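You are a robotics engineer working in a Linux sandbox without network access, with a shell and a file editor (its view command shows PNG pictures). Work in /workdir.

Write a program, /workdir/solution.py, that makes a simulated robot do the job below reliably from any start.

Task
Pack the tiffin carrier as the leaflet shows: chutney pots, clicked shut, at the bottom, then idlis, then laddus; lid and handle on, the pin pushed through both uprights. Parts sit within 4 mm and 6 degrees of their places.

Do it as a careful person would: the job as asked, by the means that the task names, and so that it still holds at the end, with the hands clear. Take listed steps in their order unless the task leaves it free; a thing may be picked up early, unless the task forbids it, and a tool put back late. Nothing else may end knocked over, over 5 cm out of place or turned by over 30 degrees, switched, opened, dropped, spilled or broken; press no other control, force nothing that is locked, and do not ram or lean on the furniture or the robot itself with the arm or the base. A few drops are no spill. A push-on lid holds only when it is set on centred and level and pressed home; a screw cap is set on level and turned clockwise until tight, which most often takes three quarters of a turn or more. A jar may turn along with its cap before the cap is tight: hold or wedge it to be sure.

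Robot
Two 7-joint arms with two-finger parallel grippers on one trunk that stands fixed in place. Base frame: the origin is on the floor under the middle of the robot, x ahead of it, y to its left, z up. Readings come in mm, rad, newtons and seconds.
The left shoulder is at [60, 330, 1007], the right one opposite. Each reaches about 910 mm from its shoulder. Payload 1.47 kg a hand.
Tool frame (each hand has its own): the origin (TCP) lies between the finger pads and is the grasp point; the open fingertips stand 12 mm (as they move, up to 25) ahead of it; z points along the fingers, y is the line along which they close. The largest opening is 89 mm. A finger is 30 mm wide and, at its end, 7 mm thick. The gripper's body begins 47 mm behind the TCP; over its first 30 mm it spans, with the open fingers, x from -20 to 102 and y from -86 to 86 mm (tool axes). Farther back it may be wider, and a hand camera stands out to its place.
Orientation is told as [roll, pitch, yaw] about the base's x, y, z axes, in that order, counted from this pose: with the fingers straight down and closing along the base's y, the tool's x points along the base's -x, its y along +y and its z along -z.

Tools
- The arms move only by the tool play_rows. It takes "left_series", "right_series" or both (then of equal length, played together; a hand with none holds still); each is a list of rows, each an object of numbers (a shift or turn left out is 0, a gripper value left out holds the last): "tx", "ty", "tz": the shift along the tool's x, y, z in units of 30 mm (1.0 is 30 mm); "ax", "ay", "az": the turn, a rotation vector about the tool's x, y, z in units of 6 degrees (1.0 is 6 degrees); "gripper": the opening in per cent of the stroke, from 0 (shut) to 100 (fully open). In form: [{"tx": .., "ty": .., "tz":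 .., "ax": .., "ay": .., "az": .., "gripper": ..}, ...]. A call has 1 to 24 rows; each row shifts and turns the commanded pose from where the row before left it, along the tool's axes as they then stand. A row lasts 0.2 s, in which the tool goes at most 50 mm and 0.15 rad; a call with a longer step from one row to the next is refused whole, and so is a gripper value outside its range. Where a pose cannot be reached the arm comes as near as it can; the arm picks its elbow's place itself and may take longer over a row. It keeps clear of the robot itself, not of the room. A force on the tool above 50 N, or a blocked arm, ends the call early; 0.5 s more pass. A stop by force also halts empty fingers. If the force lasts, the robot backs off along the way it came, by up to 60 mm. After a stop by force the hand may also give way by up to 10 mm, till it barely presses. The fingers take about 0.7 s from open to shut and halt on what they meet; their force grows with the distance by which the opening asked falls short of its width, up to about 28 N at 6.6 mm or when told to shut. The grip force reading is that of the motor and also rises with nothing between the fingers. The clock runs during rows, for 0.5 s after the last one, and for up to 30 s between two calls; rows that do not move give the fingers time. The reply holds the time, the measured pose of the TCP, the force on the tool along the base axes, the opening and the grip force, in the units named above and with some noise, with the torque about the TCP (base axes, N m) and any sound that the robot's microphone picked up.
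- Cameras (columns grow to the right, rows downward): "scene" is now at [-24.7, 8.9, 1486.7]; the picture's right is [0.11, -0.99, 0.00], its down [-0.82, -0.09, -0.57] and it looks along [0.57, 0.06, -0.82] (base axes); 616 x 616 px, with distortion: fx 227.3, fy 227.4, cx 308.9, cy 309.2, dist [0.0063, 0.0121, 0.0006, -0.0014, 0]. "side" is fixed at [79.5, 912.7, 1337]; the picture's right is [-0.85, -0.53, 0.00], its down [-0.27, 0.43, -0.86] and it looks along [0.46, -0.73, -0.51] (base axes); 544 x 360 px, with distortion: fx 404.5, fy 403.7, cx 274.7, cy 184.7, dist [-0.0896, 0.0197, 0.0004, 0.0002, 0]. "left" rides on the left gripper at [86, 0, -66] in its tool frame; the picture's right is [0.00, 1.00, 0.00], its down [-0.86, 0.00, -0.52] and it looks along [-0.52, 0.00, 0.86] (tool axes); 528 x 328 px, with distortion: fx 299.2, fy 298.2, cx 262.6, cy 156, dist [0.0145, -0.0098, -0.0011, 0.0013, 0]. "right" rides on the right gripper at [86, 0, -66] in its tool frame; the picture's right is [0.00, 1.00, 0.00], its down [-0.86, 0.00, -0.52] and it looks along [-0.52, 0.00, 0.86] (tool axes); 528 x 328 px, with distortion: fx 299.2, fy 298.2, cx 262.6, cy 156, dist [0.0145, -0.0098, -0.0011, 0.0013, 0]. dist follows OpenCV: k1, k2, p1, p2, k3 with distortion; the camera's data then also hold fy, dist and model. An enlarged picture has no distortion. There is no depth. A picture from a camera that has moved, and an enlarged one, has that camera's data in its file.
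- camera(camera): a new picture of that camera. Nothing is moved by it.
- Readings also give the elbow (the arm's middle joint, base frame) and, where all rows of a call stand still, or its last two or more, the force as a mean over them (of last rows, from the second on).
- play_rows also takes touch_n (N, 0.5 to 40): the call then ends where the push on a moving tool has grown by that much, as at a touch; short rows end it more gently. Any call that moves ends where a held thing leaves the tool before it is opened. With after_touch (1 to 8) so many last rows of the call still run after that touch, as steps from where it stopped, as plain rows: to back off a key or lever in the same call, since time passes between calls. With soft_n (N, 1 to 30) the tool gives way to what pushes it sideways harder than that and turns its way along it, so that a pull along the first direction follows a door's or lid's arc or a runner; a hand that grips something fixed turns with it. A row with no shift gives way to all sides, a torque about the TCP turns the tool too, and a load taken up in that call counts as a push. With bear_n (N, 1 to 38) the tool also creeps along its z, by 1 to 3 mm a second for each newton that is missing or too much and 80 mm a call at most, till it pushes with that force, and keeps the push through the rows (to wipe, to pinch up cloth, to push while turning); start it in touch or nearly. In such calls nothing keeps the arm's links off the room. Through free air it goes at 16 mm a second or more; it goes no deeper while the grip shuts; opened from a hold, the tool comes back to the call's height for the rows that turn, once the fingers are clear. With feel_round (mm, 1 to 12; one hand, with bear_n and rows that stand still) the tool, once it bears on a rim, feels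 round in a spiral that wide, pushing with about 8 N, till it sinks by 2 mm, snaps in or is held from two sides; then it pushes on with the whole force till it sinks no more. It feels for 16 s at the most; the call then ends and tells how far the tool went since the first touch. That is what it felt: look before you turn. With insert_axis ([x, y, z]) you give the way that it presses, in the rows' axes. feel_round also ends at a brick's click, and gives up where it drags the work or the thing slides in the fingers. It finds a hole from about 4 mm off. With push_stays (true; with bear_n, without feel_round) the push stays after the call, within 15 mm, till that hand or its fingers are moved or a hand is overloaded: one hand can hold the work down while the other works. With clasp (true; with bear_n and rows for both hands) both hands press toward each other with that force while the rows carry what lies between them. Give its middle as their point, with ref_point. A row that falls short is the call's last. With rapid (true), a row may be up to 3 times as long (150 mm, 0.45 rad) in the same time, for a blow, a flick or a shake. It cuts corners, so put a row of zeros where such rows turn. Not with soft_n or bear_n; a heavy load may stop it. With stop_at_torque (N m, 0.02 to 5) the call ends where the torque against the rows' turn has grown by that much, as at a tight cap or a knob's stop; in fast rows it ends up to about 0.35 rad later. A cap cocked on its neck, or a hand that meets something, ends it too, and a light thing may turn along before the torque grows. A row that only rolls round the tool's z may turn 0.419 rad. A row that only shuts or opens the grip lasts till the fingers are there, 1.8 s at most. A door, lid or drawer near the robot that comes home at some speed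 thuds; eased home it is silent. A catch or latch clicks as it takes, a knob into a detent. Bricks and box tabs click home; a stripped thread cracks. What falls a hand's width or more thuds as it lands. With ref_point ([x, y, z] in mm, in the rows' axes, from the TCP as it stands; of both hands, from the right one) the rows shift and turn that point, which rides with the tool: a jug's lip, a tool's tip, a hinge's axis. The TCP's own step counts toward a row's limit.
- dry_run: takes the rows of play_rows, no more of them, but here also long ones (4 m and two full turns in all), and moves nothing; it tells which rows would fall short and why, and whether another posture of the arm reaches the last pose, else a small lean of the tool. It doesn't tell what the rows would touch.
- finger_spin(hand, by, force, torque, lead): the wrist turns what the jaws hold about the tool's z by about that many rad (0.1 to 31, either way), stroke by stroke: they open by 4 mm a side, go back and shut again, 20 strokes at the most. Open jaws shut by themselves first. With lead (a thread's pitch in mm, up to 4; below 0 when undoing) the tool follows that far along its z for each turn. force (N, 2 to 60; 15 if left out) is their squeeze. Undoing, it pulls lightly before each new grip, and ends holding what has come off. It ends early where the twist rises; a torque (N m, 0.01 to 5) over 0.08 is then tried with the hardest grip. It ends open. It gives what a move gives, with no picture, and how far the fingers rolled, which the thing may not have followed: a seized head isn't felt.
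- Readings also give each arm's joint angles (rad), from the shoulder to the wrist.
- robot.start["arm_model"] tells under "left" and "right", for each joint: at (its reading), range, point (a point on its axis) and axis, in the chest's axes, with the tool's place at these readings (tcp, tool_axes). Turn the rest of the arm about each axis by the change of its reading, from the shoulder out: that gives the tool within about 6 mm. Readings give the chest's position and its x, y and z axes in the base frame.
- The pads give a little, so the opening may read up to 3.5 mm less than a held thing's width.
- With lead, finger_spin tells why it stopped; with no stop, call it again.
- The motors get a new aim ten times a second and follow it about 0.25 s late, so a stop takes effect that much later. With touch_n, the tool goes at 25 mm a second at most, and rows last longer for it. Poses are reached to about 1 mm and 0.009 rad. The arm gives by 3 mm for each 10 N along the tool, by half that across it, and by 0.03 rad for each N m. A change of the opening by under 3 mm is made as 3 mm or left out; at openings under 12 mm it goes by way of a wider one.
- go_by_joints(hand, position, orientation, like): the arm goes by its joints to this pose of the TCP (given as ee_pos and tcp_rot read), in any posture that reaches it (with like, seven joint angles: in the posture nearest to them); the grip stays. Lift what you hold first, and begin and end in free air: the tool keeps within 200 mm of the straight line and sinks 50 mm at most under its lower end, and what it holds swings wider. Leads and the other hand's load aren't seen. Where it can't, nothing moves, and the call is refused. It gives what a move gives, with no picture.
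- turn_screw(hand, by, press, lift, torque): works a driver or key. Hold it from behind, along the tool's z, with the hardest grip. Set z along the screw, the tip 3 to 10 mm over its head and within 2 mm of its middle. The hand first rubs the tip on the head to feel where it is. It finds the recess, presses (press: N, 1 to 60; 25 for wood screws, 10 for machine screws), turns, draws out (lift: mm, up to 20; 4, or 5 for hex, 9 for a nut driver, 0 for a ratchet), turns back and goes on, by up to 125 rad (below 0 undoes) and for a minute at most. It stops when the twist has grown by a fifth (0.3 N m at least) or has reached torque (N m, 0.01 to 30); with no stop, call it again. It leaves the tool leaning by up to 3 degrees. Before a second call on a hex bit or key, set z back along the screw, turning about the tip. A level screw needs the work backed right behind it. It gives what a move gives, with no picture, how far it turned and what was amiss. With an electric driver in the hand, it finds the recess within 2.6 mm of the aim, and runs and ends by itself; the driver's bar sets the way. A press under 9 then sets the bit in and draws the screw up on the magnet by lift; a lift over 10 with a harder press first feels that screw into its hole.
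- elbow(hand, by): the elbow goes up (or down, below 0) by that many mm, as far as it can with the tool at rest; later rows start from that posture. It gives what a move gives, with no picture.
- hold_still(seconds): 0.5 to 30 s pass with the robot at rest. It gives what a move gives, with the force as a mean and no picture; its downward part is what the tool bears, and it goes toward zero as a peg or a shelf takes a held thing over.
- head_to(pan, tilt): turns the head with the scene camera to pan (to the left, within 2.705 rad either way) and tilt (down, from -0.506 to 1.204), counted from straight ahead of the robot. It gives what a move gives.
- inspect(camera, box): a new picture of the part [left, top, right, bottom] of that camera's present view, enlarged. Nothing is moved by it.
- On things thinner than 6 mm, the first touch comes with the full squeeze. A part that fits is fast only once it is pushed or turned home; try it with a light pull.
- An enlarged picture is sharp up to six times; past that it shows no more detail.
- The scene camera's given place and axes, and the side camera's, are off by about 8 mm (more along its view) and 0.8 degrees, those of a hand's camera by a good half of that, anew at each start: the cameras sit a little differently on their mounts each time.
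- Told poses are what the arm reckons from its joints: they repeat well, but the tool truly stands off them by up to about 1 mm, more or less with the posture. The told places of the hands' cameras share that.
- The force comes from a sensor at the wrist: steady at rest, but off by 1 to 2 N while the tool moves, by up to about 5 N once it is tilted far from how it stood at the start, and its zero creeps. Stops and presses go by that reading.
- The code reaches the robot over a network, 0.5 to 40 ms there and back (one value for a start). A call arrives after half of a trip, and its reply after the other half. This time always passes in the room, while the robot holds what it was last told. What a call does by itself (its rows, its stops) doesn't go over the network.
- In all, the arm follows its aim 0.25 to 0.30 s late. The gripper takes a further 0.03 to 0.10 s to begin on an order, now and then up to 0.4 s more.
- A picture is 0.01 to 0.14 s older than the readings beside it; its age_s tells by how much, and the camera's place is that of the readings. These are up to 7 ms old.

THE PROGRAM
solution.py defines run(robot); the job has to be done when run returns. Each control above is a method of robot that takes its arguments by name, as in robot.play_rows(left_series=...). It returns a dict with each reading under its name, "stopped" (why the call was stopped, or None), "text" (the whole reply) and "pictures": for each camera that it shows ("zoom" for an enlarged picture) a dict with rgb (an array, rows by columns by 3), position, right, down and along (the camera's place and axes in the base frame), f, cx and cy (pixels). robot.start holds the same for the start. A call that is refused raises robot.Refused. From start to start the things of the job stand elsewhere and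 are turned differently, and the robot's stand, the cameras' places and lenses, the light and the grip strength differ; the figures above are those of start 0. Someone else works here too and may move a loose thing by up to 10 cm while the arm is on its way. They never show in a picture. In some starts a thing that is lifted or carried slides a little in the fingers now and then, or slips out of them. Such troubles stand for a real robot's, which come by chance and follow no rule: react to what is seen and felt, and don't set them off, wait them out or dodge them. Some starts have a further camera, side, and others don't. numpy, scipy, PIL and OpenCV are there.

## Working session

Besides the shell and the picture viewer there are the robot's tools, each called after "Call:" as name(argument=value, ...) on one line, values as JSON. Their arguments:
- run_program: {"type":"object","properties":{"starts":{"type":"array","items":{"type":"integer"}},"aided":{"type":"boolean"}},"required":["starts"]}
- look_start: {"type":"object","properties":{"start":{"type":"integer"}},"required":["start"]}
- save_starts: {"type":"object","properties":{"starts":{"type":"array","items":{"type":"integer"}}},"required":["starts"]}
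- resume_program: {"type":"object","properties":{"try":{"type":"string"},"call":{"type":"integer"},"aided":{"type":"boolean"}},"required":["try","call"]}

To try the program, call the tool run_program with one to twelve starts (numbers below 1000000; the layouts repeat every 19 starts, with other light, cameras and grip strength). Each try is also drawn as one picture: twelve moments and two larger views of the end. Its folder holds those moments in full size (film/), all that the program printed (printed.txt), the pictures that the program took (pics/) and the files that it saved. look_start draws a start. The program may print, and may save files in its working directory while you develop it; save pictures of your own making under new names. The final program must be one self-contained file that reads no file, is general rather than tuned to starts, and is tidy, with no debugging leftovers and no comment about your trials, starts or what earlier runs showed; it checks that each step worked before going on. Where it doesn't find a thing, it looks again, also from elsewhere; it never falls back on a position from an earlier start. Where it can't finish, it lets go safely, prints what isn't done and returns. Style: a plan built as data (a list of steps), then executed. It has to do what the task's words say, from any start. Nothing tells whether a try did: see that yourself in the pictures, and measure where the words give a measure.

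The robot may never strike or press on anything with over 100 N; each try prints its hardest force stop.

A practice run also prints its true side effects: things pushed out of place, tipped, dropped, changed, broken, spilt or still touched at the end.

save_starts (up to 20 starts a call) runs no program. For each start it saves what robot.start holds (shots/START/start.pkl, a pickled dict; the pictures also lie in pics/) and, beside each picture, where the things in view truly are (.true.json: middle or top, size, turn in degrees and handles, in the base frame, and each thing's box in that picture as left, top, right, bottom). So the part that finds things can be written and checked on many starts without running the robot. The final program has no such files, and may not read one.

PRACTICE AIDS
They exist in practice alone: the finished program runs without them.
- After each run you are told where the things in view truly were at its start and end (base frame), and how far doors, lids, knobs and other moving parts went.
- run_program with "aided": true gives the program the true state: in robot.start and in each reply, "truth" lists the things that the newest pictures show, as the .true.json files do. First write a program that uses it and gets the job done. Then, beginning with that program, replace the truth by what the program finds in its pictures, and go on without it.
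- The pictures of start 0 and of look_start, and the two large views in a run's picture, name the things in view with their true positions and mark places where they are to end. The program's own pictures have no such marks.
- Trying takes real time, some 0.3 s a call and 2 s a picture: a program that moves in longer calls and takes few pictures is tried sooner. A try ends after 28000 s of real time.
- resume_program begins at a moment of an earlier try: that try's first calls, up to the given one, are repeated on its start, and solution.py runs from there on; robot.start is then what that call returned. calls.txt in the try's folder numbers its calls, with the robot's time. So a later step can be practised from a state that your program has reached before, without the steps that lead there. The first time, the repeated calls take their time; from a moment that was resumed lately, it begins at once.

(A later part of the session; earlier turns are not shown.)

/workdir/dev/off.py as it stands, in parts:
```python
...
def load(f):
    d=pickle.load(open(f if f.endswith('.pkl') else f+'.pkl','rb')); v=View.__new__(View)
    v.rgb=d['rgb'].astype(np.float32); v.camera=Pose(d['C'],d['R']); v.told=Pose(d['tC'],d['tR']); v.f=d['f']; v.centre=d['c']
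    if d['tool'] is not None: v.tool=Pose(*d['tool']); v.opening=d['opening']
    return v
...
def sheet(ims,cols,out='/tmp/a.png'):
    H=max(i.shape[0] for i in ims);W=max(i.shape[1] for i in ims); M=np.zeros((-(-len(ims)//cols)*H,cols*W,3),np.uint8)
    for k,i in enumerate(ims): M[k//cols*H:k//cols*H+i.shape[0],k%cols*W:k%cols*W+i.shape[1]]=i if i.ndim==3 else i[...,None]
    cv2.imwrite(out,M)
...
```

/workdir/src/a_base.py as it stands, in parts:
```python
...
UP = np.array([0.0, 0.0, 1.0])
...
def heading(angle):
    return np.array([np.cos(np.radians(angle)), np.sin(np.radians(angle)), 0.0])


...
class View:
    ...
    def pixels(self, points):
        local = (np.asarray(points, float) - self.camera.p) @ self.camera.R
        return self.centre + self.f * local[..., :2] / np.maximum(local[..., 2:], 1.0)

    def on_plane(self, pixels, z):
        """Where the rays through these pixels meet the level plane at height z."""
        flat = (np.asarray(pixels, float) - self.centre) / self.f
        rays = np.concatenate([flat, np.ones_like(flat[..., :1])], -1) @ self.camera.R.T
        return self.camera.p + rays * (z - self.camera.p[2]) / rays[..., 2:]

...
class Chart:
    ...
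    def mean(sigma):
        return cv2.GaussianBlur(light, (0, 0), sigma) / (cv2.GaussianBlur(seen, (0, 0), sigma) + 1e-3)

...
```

View /tmp/a.png

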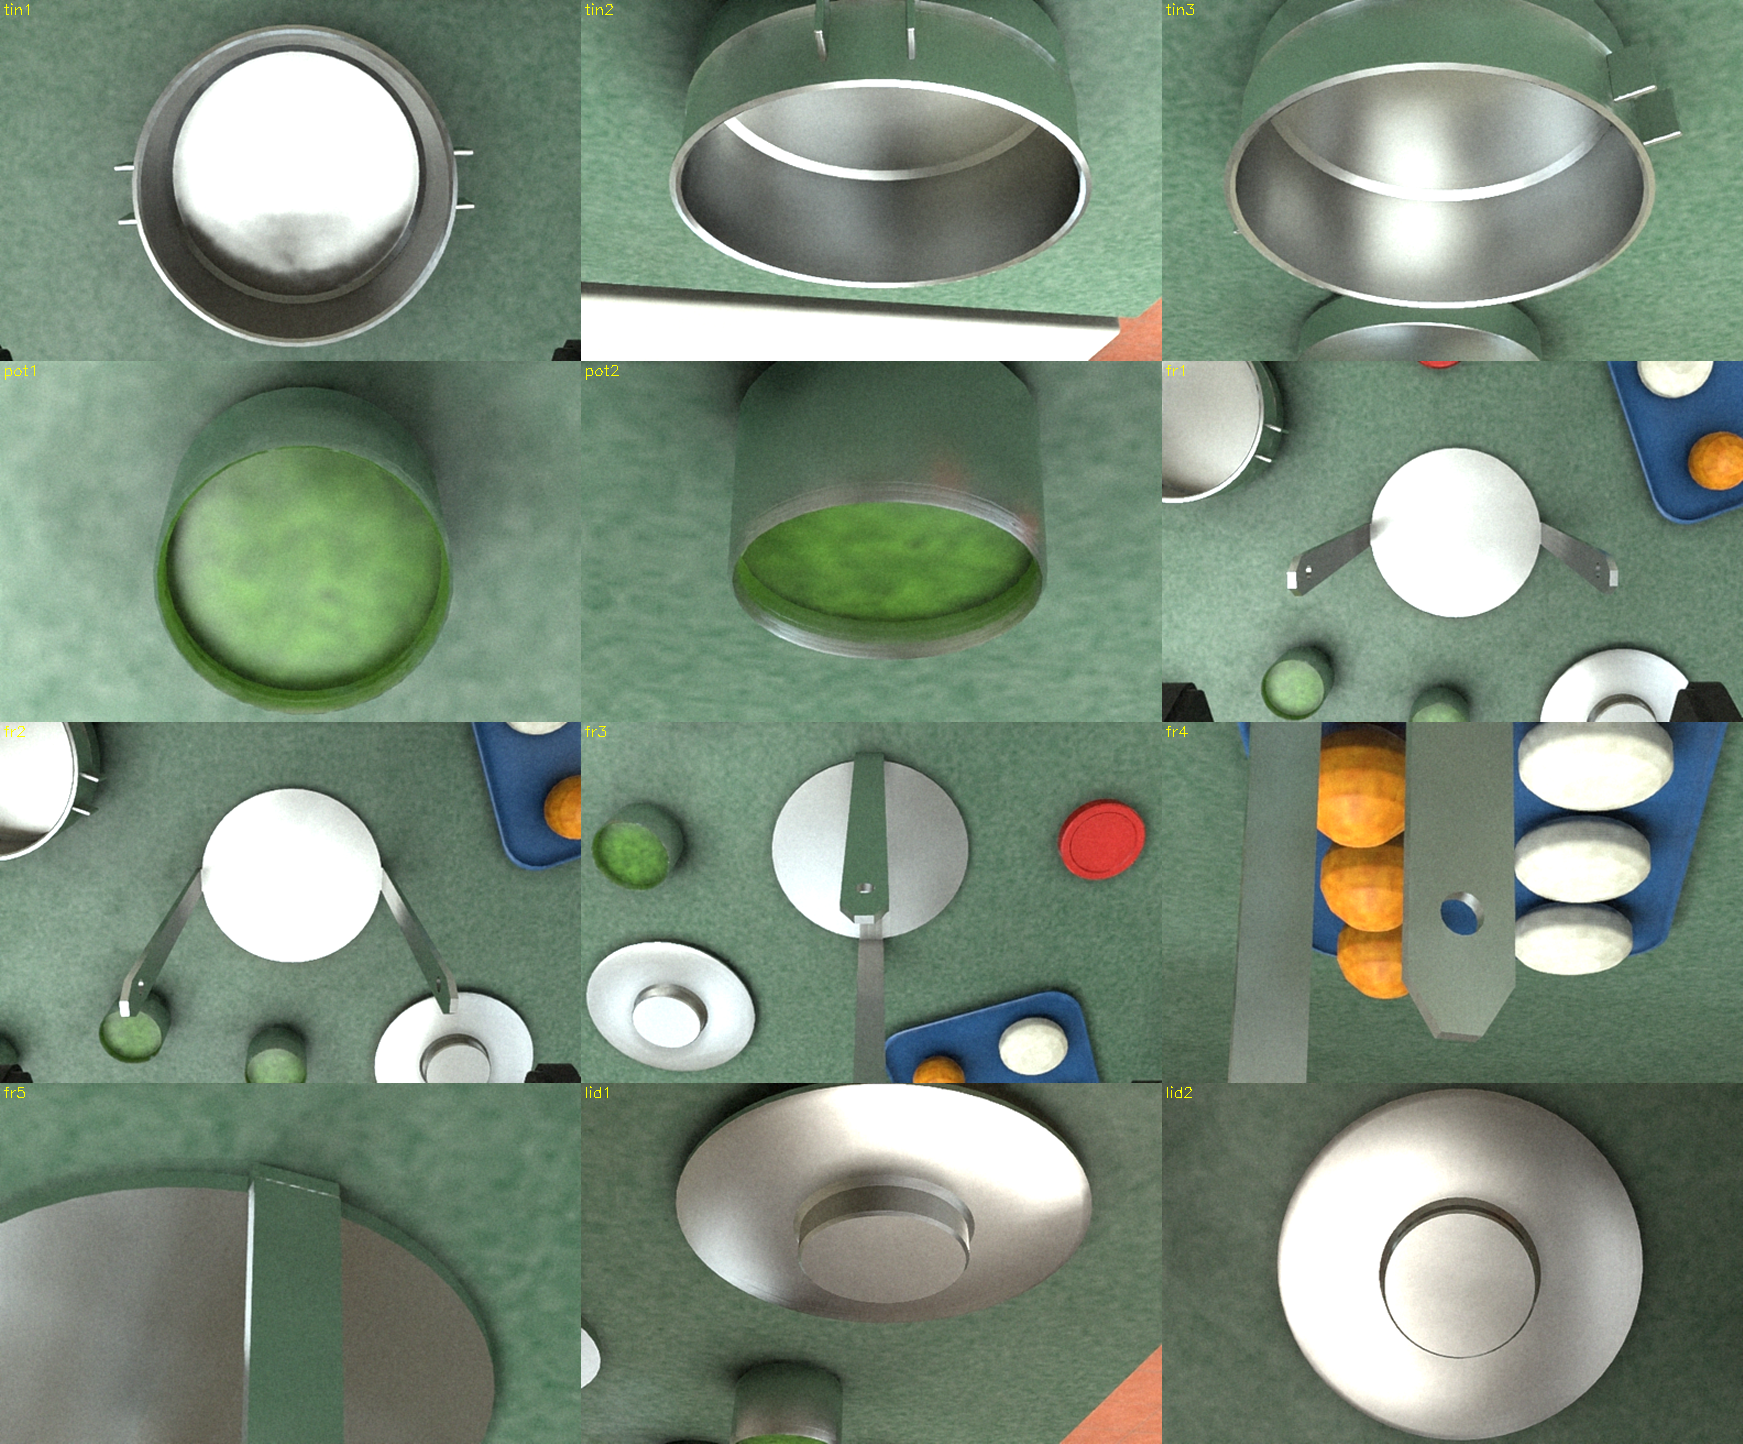

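```bash
cd /workdir; cat >> dev/off.py <<'EOF'
def gradn(v,P,Tn,sig=0.8):
    if not hasattr(v,'_g'):
        L=cv2.GaussianBlur(np.log(v.rgb+10),(0,0),sig); v._g=(cv2.Sobel(L,-1,1,0)/8,cv2.Sobel(L,-1,0,1)/8)
    a=v.pixels(P); t=v.pixels(P+Tn)-a; t/=np.linalg.norm(t,axis=-1,keepdims=True); a=a.astype(np.float32)
    gx,gy=(cv2.remap(g,a[...,0],a[...,1],cv2.INTER_LINEAR) for g in v._g)
    return np.sqrt(((gx*t[...,1:]-gy*t[...,:1])**2).mean(-1))
def rzmap(vs,c,rs,zs):
    th=np.radians(np.arange(0,360,3)); out=np.zeros((len(zs),len(rs)))
    for i,z in enumerate(zs):
        P=np.stack([c[0]+np.outer(rs,np.cos(th)),c[1]+np.outer(rs,np.sin(th)),np.full((len(rs),len(th)),z)],-1); T=np.stack([-np.sin(th),np.cos(th),0*th],-1)*.1
        out[i]=sum(np.tanh(gradn(v,P,T)/.05).mean(1) for v in vs)/len(vs)
    return out
def plane(v,O,ax,ay,w,h,k,gain=1.5,step=5):
    O,ax,ay=map(np.array,(O,ax,ay)); U,V=np.meshgrid(np.arange(w[0],w[1],1/k),np.arange(h[0],h[1],1/k))
    uv=v.pixels(O+U[...,None]*ax+V[...,None]*ay).astype(np.float32)
    im=np.clip(cv2.remap(v.rgb,uv[...,0],uv[...,1],cv2.INTER_CUBIC)[:,:,::-1]*gain,0,255).astype(np.uint8).copy()
    for a in range(int(np.ceil(w[0]/step))*step,int(w[1]),step):
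        x=int((a-w[0])*k); cv2.putText(im,str(a),(x-8,im.shape[0]-3),0,.35,(0,255,255))
        for b in range(int(np.ceil(h[0]/step))*step,int(h[1]),step): cv2.circle(im,(x,int((b-h[0])*k)),1,(0,255,255),-1)
    for b in range(int(np.ceil(h[0]/step))*step,int(h[1]),step): cv2.putText(im,str(b),(0,int((b-h[0])*k)+4),0,.35,(0,255,255))
    return im
EOF
cat > /tmp/t.py <<'EOF'
exec(open('/workdir/dev/off.py').read())
from scipy.ndimage import maximum_filter
D='/workdir/runs/008_start0/'
for names,c,r0,z0,R,Z in (('tin1 tin2 tin3',[532,516],58,788,(45,62),(738,792)),('lid1 lid2',[482,-44],21,759,(15,62),(738,762)),('pot1 pot2',[510,304],21.5,770,(18,24),(738,773)),('fr1 fr2 fr3',[632,66],60,743,(55,64),(736,748)),('fr3',[0,0],24,748,(15,27),(747.9,748))):
    vs=[load(D+n) for n in names.split()]
    if c==[0,0]: c=vs[0].on_plane([(1102-581)/1.1,(840-722)/1.1],748)[:2]; print('cap',c)
    best=max(((rzmap(vs,[c[0]+dx,c[1]+dy],np.arange(r0-1.5,r0+1.5,.25),np.arange(z0-1,z0+1.1,1)).max(),dx,dy) for dx in np.arange(-1.5,1.6,.3) for dy in np.arange(-1.5,1.6,.3)))
    c=[c[0]+best[1],c[1]+best[2]]; rs=np.arange(*R,.1); zs=np.arange(*Z,.25); m=rzmap(vs,c,rs,zs)
    pk=np.argwhere((m==maximum_filter(m,(9,9)))); pk=sorted(pk,key=lambda p:-m[tuple(p)])[:7]
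    print(names,np.array(c),[(round(rs[j],1).item(),round(zs[i]-740,1).item(),round(m[i,j],2).item()) for i,j in pk])
X=heading(-94);Y=heading(-4); F=np.array([632,66,740.])
ims=[plane(load(D+'fr4'),F-63.5*X,Y,UP,(-20,20),(150,185),12),plane(load(D+'fr1'),F+180*UP,X,Y,(45,75),(-15,15),14),plane(load(D+'fr1'),F+180*UP,X,Y,(-75,-45),(-15,15),14)]
X=heading(103);Y=heading(193); F=np.array([532,516,740.])
ims+=[plane(load(D+'tin2'),F-67*X,Y,UP,(-20,20),(15,50),12),plane(load(D+'tin1'),F+40*UP,X,Y,(45,80),(-17,17),12)]
X=heading(-169+270);Y=heading(-169); F=np.array([496,-232,756.])
ims+=[plane(load(D+'pin1'),F,X,Y,(-95,95),(-20,20),4.5,step=10)]
sheet(ims[:5],3); cv2.imwrite('/tmp/b.png',ims[5]); sheet([cv2.imread('/tmp/a.png'),ims[5]],1); a=cv2.imread('/tmp/a.png'); cv2.imwrite('/tmp/a.png',a[:1030])
EOF
python3 /tmp/t.py
```

```text
tin1 tin2 tin3 [531.7 515.4] [(55.7, 46.8, 0.92), (58.6, 47.2, 0.88), (57.2, 45.5, 0.83), (57.0, 48.0, 0.83), (55.3, 49.2, 0.7), (51.8, 9.0, 0.62), (55.5, 6.2, 0.62)]
lid1 lid2 [480.8 -45.5] [(59.4, 6.2, 0.7), (25.3, 10.5, 0.69), (60.2, 4.8, 0.68), (60.7, 2.8, 0.67), (24.4, 18.2, 0.65), (24.2, 15.5, 0.61), (27.1, 5.8, 0.58)]
pot1 pot2 [508.5 302.5] [(21.4, 30.0, 0.86), (20.6, 26.8, 0.67), (22.2, 27.2, 0.63), (20.4, 24.5, 0.61), (19.8, 28.5, 0.61), (18.5, 28.0, 0.54), (22.2, 23.2, 0.5)]
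fr1 fr2 fr3 [630.5  65.1] [(60.3, 3.8, 0.99), (62.7, 6.8, 0.5), (56.1, 0.8, 0.12), (55.2, 2.2, 0.11), (55.0, -4.0, 0.11)]
cap [769.9  68.1]
fr3 [769.9  66.9] [(24.8, 7.9, 0.99), (19.4, 7.9, 0.69), (18.3, 7.9, 0.66), (15.0, 7.9, 0.18)]
```

View /tmp/a.png

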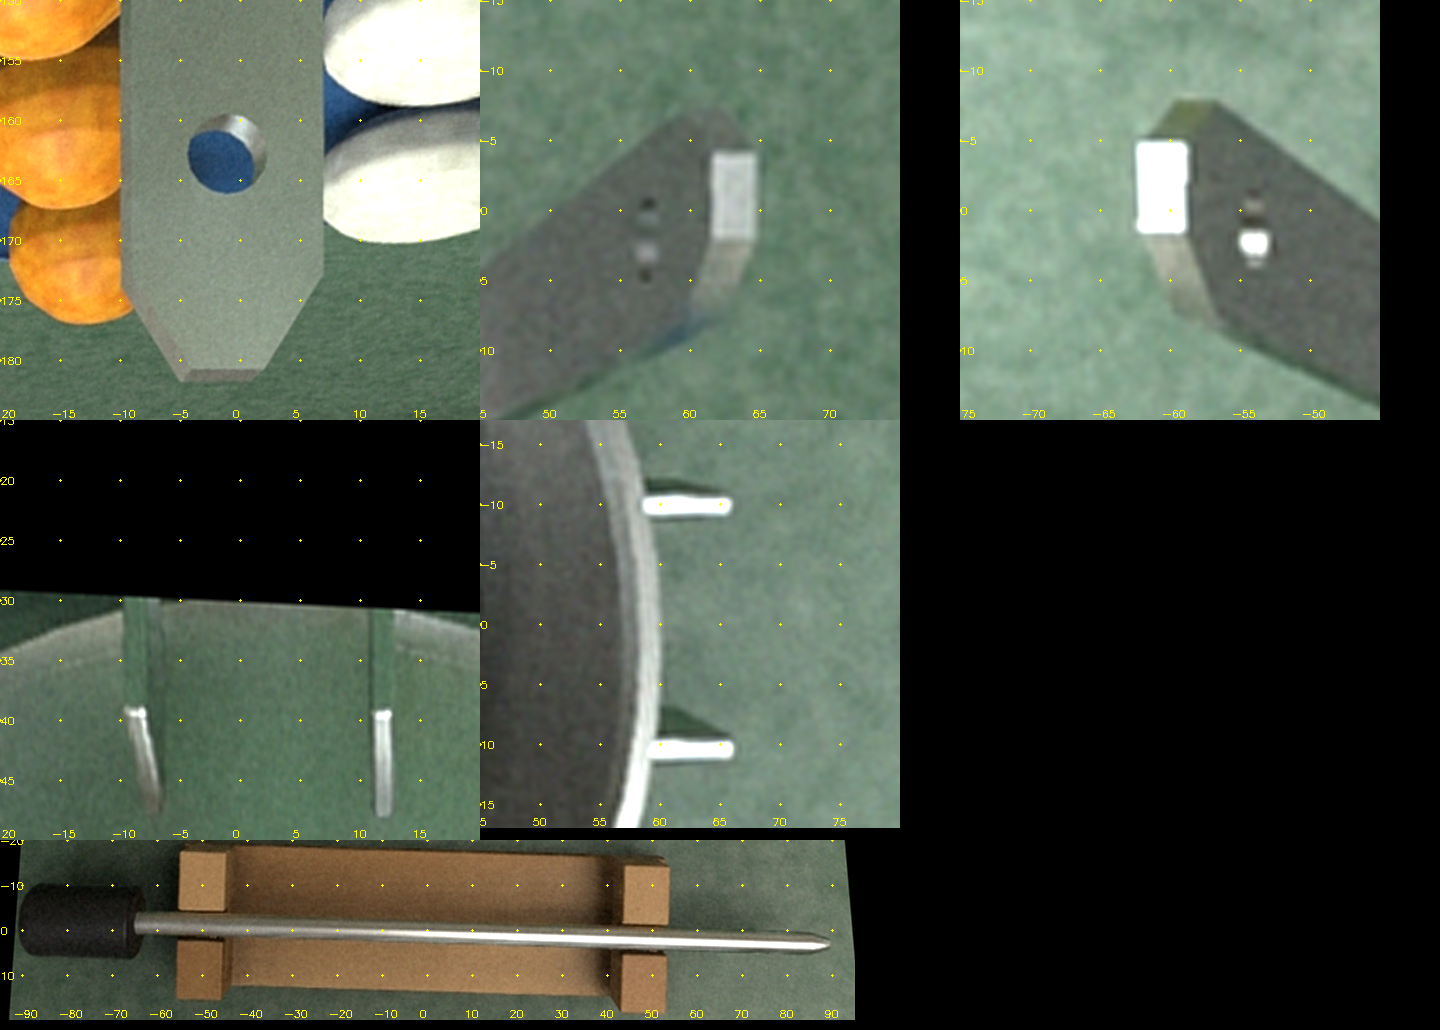

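```bash
cd /workdir; ls; ls src dev runs; cat src/a_base.py
```

```text
dev
pics
runs
shots
solution.py
src
start0
dev:
base.py
cal1.py
dbg.py
e1.py
e2.py
e3.py
e4.py
mont.py
off.py
x5.py

runs:
002_start0
003_start0
004_start0
005_start0
006_start0
007_start0
008_start0

src:
a_base.py
"""Packs a tiffin carrier as its leaflet shows.

The head camera surveys the table, the hand cameras (calibrated on the table's speckle) measure
each part, and a list of steps is carried out, each checked by sight and by touch.
Units are mm, degrees and newtons, in the robot's base frame unless something else is said.
"""
import itertools
from dataclasses import dataclass, field

import cv2
import numpy as np
from scipy.optimize import least_squares
from scipy.spatial.transform import Rotation


class Trouble(Exception):
    """A step did not go as it should."""


# ---------------------------------------------------------------- geometry

UP = np.array([0.0, 0.0, 1.0])
FINGERS_DOWN = np.diag([-1.0, 1.0, -1.0])


def wrap(angle, period=360.0):
    return (angle + period / 2) % period - period / 2


def heading(angle):
    return np.array([np.cos(np.radians(angle)), np.sin(np.radians(angle)), 0.0])


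def bearing(vector):
    return np.degrees(np.arctan2(vector[1], vector[0]))


def unit(vector):
    return vector / np.linalg.norm(vector, axis=-1, keepdims=True)


def apart(a, b):
    """Distance between two places as seen from above."""
    return float(np.hypot(a[0] - b[0], a[1] - b[1]))


def turned(yaw=0.0, pitch=0.0, roll=0.0):
    return Rotation.from_euler("xyz", [roll, pitch, yaw], degrees=True).as_matrix()


@dataclass
class Pose:
    """A place p and axes R (columns). `a * b` chains poses, `a(points)` carries points over."""
    p: np.ndarray
    R: np.ndarray = field(default_factory=lambda: np.eye(3))

    def __post_init__(self):
        self.p = np.array(self.p, float)

    def __mul__(self, other):
        return Pose(self.p + self.R @ other.p, self.R @ other.R)

    def __call__(self, points):
        return self.p + np.asarray(points, float) @ self.R.T

    def inverse(self):
        return Pose(-self.R.T @ self.p, self.R.T)

    def shifted(self, by):
        return Pose(self.p + by, self.R)

    def raised(self, by):
        return self.shifted(by * UP)

    def angle_to(self, other):
        return np.degrees(Rotation.from_matrix(self.R.T @ other.R).magnitude())

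    @property
    def yaw(self):
        return bearing(self.R[:, 0])

    @property
    def tilt(self):
        return np.degrees(np.arccos(min(1.0, abs(self.R[2, 2]))))


def standing(place, yaw=0.0):
    """Pose of a thing that stands upright."""
    return Pose(place, turned(yaw))


def tool_pose(place, yaw, lean=0.0, roll=0.0):
    """Fingers down and turned by yaw; a positive lean lifts the hand camera."""
    return Pose(place, turned(yaw, lean, roll) @ FINGERS_DOWN)


def tool_angles(pose):
    """Yaw, lean and roll of a tool pose."""
    return Rotation.from_matrix(pose.R @ FINGERS_DOWN).as_euler("xyz", degrees=True)[::-1]


# ---------------------------------------------------------------- the hand and the arm

STROKE = 88.9
LENS = np.array([86.0, 0.0, -66.0])            # the hand camera in the tool frame
GAZE = np.array([-0.517, 0.0, 0.856])
UPPER_ARM, FOREARM, FOREARM_CRANK = 297.7, 351.2, 12.75
WRIST_BACK, WRIST_SIDE = 247.0, 76.0


def tip_ahead(opening):
    """How far the fingertips stand ahead of the TCP; the fingers swing on 55 mm links."""
    return np.sqrt(55.0 ** 2 - (opening / 2 - 9.0) ** 2) - 30.0


def viewpoint(target, distance, yaw, lean):
    """The tool pose whose camera looks at target from that distance."""
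    pose = tool_pose(target, yaw, lean)
    return pose.shifted(-pose.R @ (LENS + distance * GAZE))


class Arm:
    """One arm: what it can reach, and its moves."""

    def __init__(self, robot, readings, side):
        self.robot, self.readings, self.side = robot, readings, side
        model = robot.start["arm_model"][side]
        chest = Pose(readings["chest position"], np.array(readings["chest axes"]).T)
        self.shoulder = chest(model["point"][1])
        self.sense = np.sign(model["axis"][6][2])
        self.aim = self.pose
        self.opening = self.width

    def reading(self, name):
        return np.array(self.readings[f"{self.side}_{name}"], float)

    @property
    def pose(self):
        roll, pitch, yaw = np.degrees(self.reading("tcp_rot"))
        return tool_pose(self.reading("ee_pos"), yaw, pitch, roll)

    @property
    def width(self):
        return float(self.reading("width"))

    @property
    def squeeze(self):
        return float(self.reading("gripper_force"))

    def twist(self, pose):
        """The tool's yaw counted from the middle of the last joint's range."""
        return wrap(tool_angles(pose)[0] - bearing(pose.p - self.shoulder) - 180.0)

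    def slack(self, pose):
        """How easily the arm reaches a pose with its elbow up: below 0 it does not."""
        z = pose.R[:, 2]
        hub = pose.p - WRIST_BACK * z - self.shoulder
        out = unit(hub * [1, 1, 0])
        ahead = unit(out - (out @ z) * z)
        wrist = hub - WRIST_SIDE * ahead
        span = np.linalg.norm(wrist)
        stretch = UPPER_ARM + FOREARM - span - 8.0
        fold = span - 175.0
        if min(stretch, fold) < 0:
            return min(stretch, fold)
        corner = np.arccos((span ** 2 + FOREARM ** 2 - UPPER_ARM ** 2) / (2 * span * FOREARM))
        slope = np.arcsin(wrist[2] / span) - corner - np.radians(FOREARM_CRANK)
        forearm = np.cos(slope) * out + np.sin(slope) * UP
        bend = np.degrees(np.arctan2(forearm @ ahead, forearm @ z))
        skew = np.degrees(np.arctan2(forearm @ np.cross(z, ahead), abs(forearm @ ahead) + 0.2))
        last = np.degrees(np.arctan2(pose.R[:, 0] @ np.cross(z, ahead), pose.R[:, 0] @ ahead))
        return min(stretch, fold, 2 * (bend - 8.0), 2 * (45.0 - abs(skew)),
                   2 * (158.0 - abs(last) - 0.5 * abs(skew)))

    def between(self, start, goal, parts, twist=None):
        """Poses along the straight way, turning so that the last joint stays within its range."""
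        first, last = tool_angles(start), tool_angles(goal)
        twist = self.twist(start) if twist is None else twist
        swing = wrap(bearing(goal.p - self.shoulder) - bearing(start.p - self.shoulder))
        turn = self.twist(goal) - twist + swing
        change = np.array([turn, last[1] - first[1], last[2] - first[2]])
        fractions = parts(np.linalg.norm(goal.p - start.p), np.linalg.norm(change))
        return [tool_pose(start.p + s * (goal.p - start.p), *(first + s * change)) for s in fractions]

    def call(self, control, **arguments):
        reply = getattr(self.robot, control)(**arguments)
        self.readings.update(reply)
        return reply

    def play(self, rows, **options):
        return self.call("play_rows", **{f"{self.side}_series": rows}, **options)

    def follow(self, poses, opening=None, **options):
        """Goes through the poses, one a row. Returns why it stopped early, or None."""
        for first in range(0, len(poses), 24):
            batch, rows, start = poses[first:first + 24], [], self.aim
            for before, after in zip([start] + batch, batch):
                step = before.inverse() * after
                turn = Rotation.from_matrix(step.R).as_rotvec(degrees=True)
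                values = map(float, [*(step.p / 30.0), *(turn / 6.0)])
                rows.append(dict(zip(("tx", "ty", "tz", "ax", "ay", "az"), values)))
            if opening is not None:
                rows[0]["gripper"] = float(np.clip(100.0 * opening / STROKE, 0, 100))
                self.opening = opening
            stopped = self.play(rows, **options)["stopped"]
            self.aim, now = batch[-1], self.pose
            if stopped and "row's line" in stopped:
                way = unit(self.aim.p - start.p + 1e-9)
                self.aim = Pose(start.p + way * (way @ (now.p - start.p)), self.aim.R)
            elif stopped:
                self.aim = now
            off, askew = np.linalg.norm(now.p - self.aim.p), now.angle_to(self.aim)
            if off > 3.0 or askew > 1.0:
                self.aim = now
            if off > 8.0 or askew > 3.0:
                stopped = stopped or "the arm fell short"
            if stopped:
                return stopped
        return None

    def line(self, goal, speed=200.0, opening=None, **options):
        """Goes straight to a pose, starting and ending gently. Returns why it stopped, or None."""
        def eased(distance, angle):
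            count = int(np.ceil(max(distance / (0.2 * speed), angle / min(7.8, speed / 18.0), 1.0)))
            steps = np.ones(count) if count < 3 else np.array([0.4, 0.8] + [1.0] * (count - 2) + [0.8, 0.4])
            return np.cumsum(steps) / steps.sum()

        joint = self.sense * np.degrees(self.reading("joint angles")[6])
        twist = joint + wrap(self.twist(self.aim) - joint)
        return self.follow(self.between(self.aim, goal, eased, twist), opening, **options)

    def go(self, goal, speed=200.0, opening=None, **options):
        """A straight move that is expected to meet nothing."""
        stopped = self.line(goal, speed, opening, **options)
        if stopped:
            raise Trouble(f"the {self.side} hand was stopped on its way: {stopped}")

    def settle(self, goal, within=0.3):
        """Works off the joints' dead band until the tool reads the goal."""
        for _ in range(5):
            now = self.pose
            if np.linalg.norm(now.p - goal.p) < within and now.angle_to(goal) < 0.25:
                return
            aim = Pose(self.aim.p + goal.p - now.p, goal.R @ now.R.T @ self.aim.R)
            if np.linalg.norm(aim.p - goal.p) > 2.5 or aim.angle_to(goal) > 1.2 or self.follow([aim]):
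                return

    def grip(self, opening):
        self.opening = opening
        return self.play([{"gripper": float(np.clip(100.0 * opening / STROKE, 0, 100))}])

    def force(self):
        """The mean force on the tool at rest."""
        self.call("hold_still", seconds=0.5)
        return self.reading("force")


# ---------------------------------------------------------------- pictures

class View:
    """An undistorted picture with its camera's pose (x right, y down, z along)."""

    def __init__(self, picture, mounting=None):
        u, _, v = np.linalg.svd(np.array([picture["right"], picture["down"], picture["along"]], float).T)
        self.told = Pose(picture["position"], u @ v)
        self.camera = self.told * mounting if mounting else self.told
        self.f, self.centre = picture["f"], np.array([picture["cx"], picture["cy"]])
        self.rgb = np.asarray(picture["rgb"], np.float32)

    def pixels(self, points):
        local = (np.asarray(points, float) - self.camera.p) @ self.camera.R
        return self.centre + self.f * local[..., :2] / np.maximum(local[..., 2:], 1.0)

    def on_plane(self, pixels, z):
        """Where the rays through these pixels meet the level plane at height z."""
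        flat = (np.asarray(pixels, float) - self.centre) / self.f
        rays = np.concatenate([flat, np.ones_like(flat[..., :1])], -1) @ self.camera.R.T
        return self.camera.p + rays * (z - self.camera.p[2]) / rays[..., 2:]

    def from_above(self, chart, z):
        """The picture redrawn on a chart, true for what lies at height z; black where unseen."""
        where = self.pixels(chart.grid(z)).astype(np.float32)
        grain = chart.scale * self.f / np.linalg.norm(self.camera.p - chart.place(np.array(chart.shape[::-1]) / 2, z))
        source = cv2.GaussianBlur(self.rgb, (0, 0), 0.4 * grain) if grain > 1.3 else self.rgb
        return cv2.remap(source, where[..., 0], where[..., 1], cv2.INTER_LINEAR)


class Chart:
    """A grid over the table: columns run along x, rows along y."""

    def __init__(self, low, high, scale):
        self.low, self.scale = np.array(low[:2], float), scale
        self.shape = tuple(np.ceil((np.array(high[:2]) - self.low) / scale).astype(int)[::-1])

    @staticmethod
    def around(place, radius, scale):
        return Chart(np.array(place[:2]) - radius, np.array(place[:2]) + radius, scale)

    def place(self, cell, z):
        flat = self.low + self.scale * np.asarray(cell, float)
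        return np.concatenate([flat, np.full_like(flat[..., :1], z)], -1)

    def cell(self, place):
        return (np.asarray(place, float)[..., :2] - self.low) / self.scale

    def grid(self, z):
        return self.place(np.dstack(np.meshgrid(np.arange(self.shape[1]), np.arange(self.shape[0]))), z)


def disc_kernel(radius):
    size = 2 * int(round(radius)) + 1
    return cv2.getStructuringElement(cv2.MORPH_ELLIPSE, (size, size))


def greenish(image):
    """Where a picture shows the table's green."""
    red, green, blue = np.moveaxis(cv2.GaussianBlur(image, (0, 0), 1.0), -1, 0)
    return (green > 1.08 * red) & (green > 0.98 * blue) & (blue > 0.55 * green) & (green > 18)


# ---------------------------------------------------------------- calibration

def speckle(view, chart, z):
    """The table's fine texture from above, and where it is seen."""
    image = view.from_above(chart, z)
    seen = cv2.morphologyEx(greenish(image).astype(np.uint8), cv2.MORPH_CLOSE, disc_kernel(1))
    seen = cv2.erode(seen, disc_kernel(3)).astype(np.float32)
    light = np.log(image.sum(-1) + 3.0) * seen

    def mean(sigma):
        return cv2.GaussianBlur(light, (0, 0), sigma) / (cv2.GaussianBlur(seen, (0, 0), sigma) + 1e-3)

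    return np.clip(mean(0.9) - mean(4.0), -0.05, 0.05) * seen, seen


def same_spots(first, second, reach, half=22):
    """Pairs of chart cells at which two speckle images show the same patch."""
    pairs, edge = [], half + reach
    for row, column in itertools.product(*(range(edge, n - edge, 32) for n in first[0].shape)):
        patch = np.s_[row - half:row + half + 1, column - half:column + half + 1]
        if min(first[1][patch].mean(), second[1][patch].mean()) < 0.9:
            continue
        field_ = second[0][row - edge:row + edge + 1, column - edge:column + edge + 1]
        match = cv2.matchTemplate(field_, first[0][patch], cv2.TM_CCOEFF_NORMED)
        _, best, _, (u, v) = cv2.minMaxLoc(match)
        if best > 0.35 and 0 < min(u, v) and max(u, v) < 2 * reach:
            below = np.array([match[v, u - 1], match[v - 1, u]])
            above = np.array([match[v, u + 1], match[v + 1, u]])
            peak = np.array([u, v]) + 0.5 * (below - above) / (below - 2 * best + above)
            pairs.append([[column, row], peak - reach + [column, row]])
    return np.array(pairs, float).reshape(-1, 2, 2)


def nudge(values, lever):
    """A small pose change from six numbers in mm: a shift, and a turn as felt at that lever."""
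    return Pose(values[:3], Rotation.from_rotvec(np.asarray(values[3:6]) / lever).as_matrix())


def calibrate(views, target):
    """How a hand camera sits on its mount, and the table's height, from views of one spot."""
    chart, guess = Chart.around(target, 230.0, 1.15), np.zeros(7)

    def apply(values):
        for view in views:
            view.camera = view.told * nudge(values, 300.0)
        return target[2] + values[6]

    def misfit(values):
        z = apply(values)
        gaps = [(a.on_plane(here, z) - b.on_plane(there, z))[:, :2].ravel() for a, b, here, there in links]
        return np.concatenate(gaps + [values / 10.0])

    for reach in (26, 4):
        height, links = apply(guess), []
        textures = [speckle(view, chart, height) for view in views]
        for i, j in itertools.combinations(range(len(views)), 2):
            spots = chart.place(same_spots(textures[i], textures[j], reach), height)
            if len(spots) > 3:
                links.append((views[i], views[j], views[i].pixels(spots[:, 0]), views[j].pixels(spots[:, 1])))
        if len(links) < len(views):
            raise Trouble("too little of the table was seen to calibrate a hand camera")
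        for scale in (3.0, 0.7):
            guess = least_squares(misfit, guess, loss="cauchy", f_scale=scale).x
    if np.median(np.abs(misfit(guess))) > 0.8:
        raise Trouble("the views of the table do not agree")
    return nudge(guess, 300.0), apply(guess)


class Eyes:
    """Takes enlarged pictures and corrects their camera's pose."""

    def __init__(self, robot):
        self.robot = robot
        self.lenses = robot.start["pictures"]
        self.mounting = {}

    def take(self, camera, box=None):
        rows, columns = self.lenses[camera]["rgb"].shape[:2]
        box = [0, 0, columns, rows] if box is None else [int(round(side)) for side in box]
        reply = self.robot.inspect(camera=camera, box=box)
        return View(reply["pictures"]["zoom"], self.mounting.get(camera))

    def frame_on(self, camera, where, points):
        """A picture that just holds the points, by the camera that stands at that pose."""
        lens = self.lenses[camera]
        size = np.array(lens["rgb"].shape[1::-1], float)
        local = where.inverse()(points)
        spots = np.array([lens["cx"], lens["cy"]]) + lens["f"] * local[:, :2] / np.maximum(local[:, 2:], 1.0)
        low, high = np.clip(spots.min(0), 0, size), np.clip(spots.max(0), 0, size)
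        half = size * np.clip(((high - low) / size).max(), 1 / 6, 1.0) / 2
        middle = np.clip((low + high) / 2, half, size - half)
        return self.take(camera, [*(middle - half), *(middle + half)])

    def hand_camera(self, arm):
        """The pose of an arm's camera now."""
        axes = np.column_stack([[0.0, 1.0, 0.0], np.cross(GAZE, [0.0, 1.0, 0.0]), GAZE])
        return arm.pose * Pose(LENS, axes) * self.mounting.get(arm.side, Pose([0, 0, 0]))

    def by_hand(self, arm, points=None):
        view = self.take(arm.side) if points is None else self.frame_on(arm.side, self.hand_camera(arm), points)
        view.tool, view.opening = arm.pose, arm.width
        return view
```

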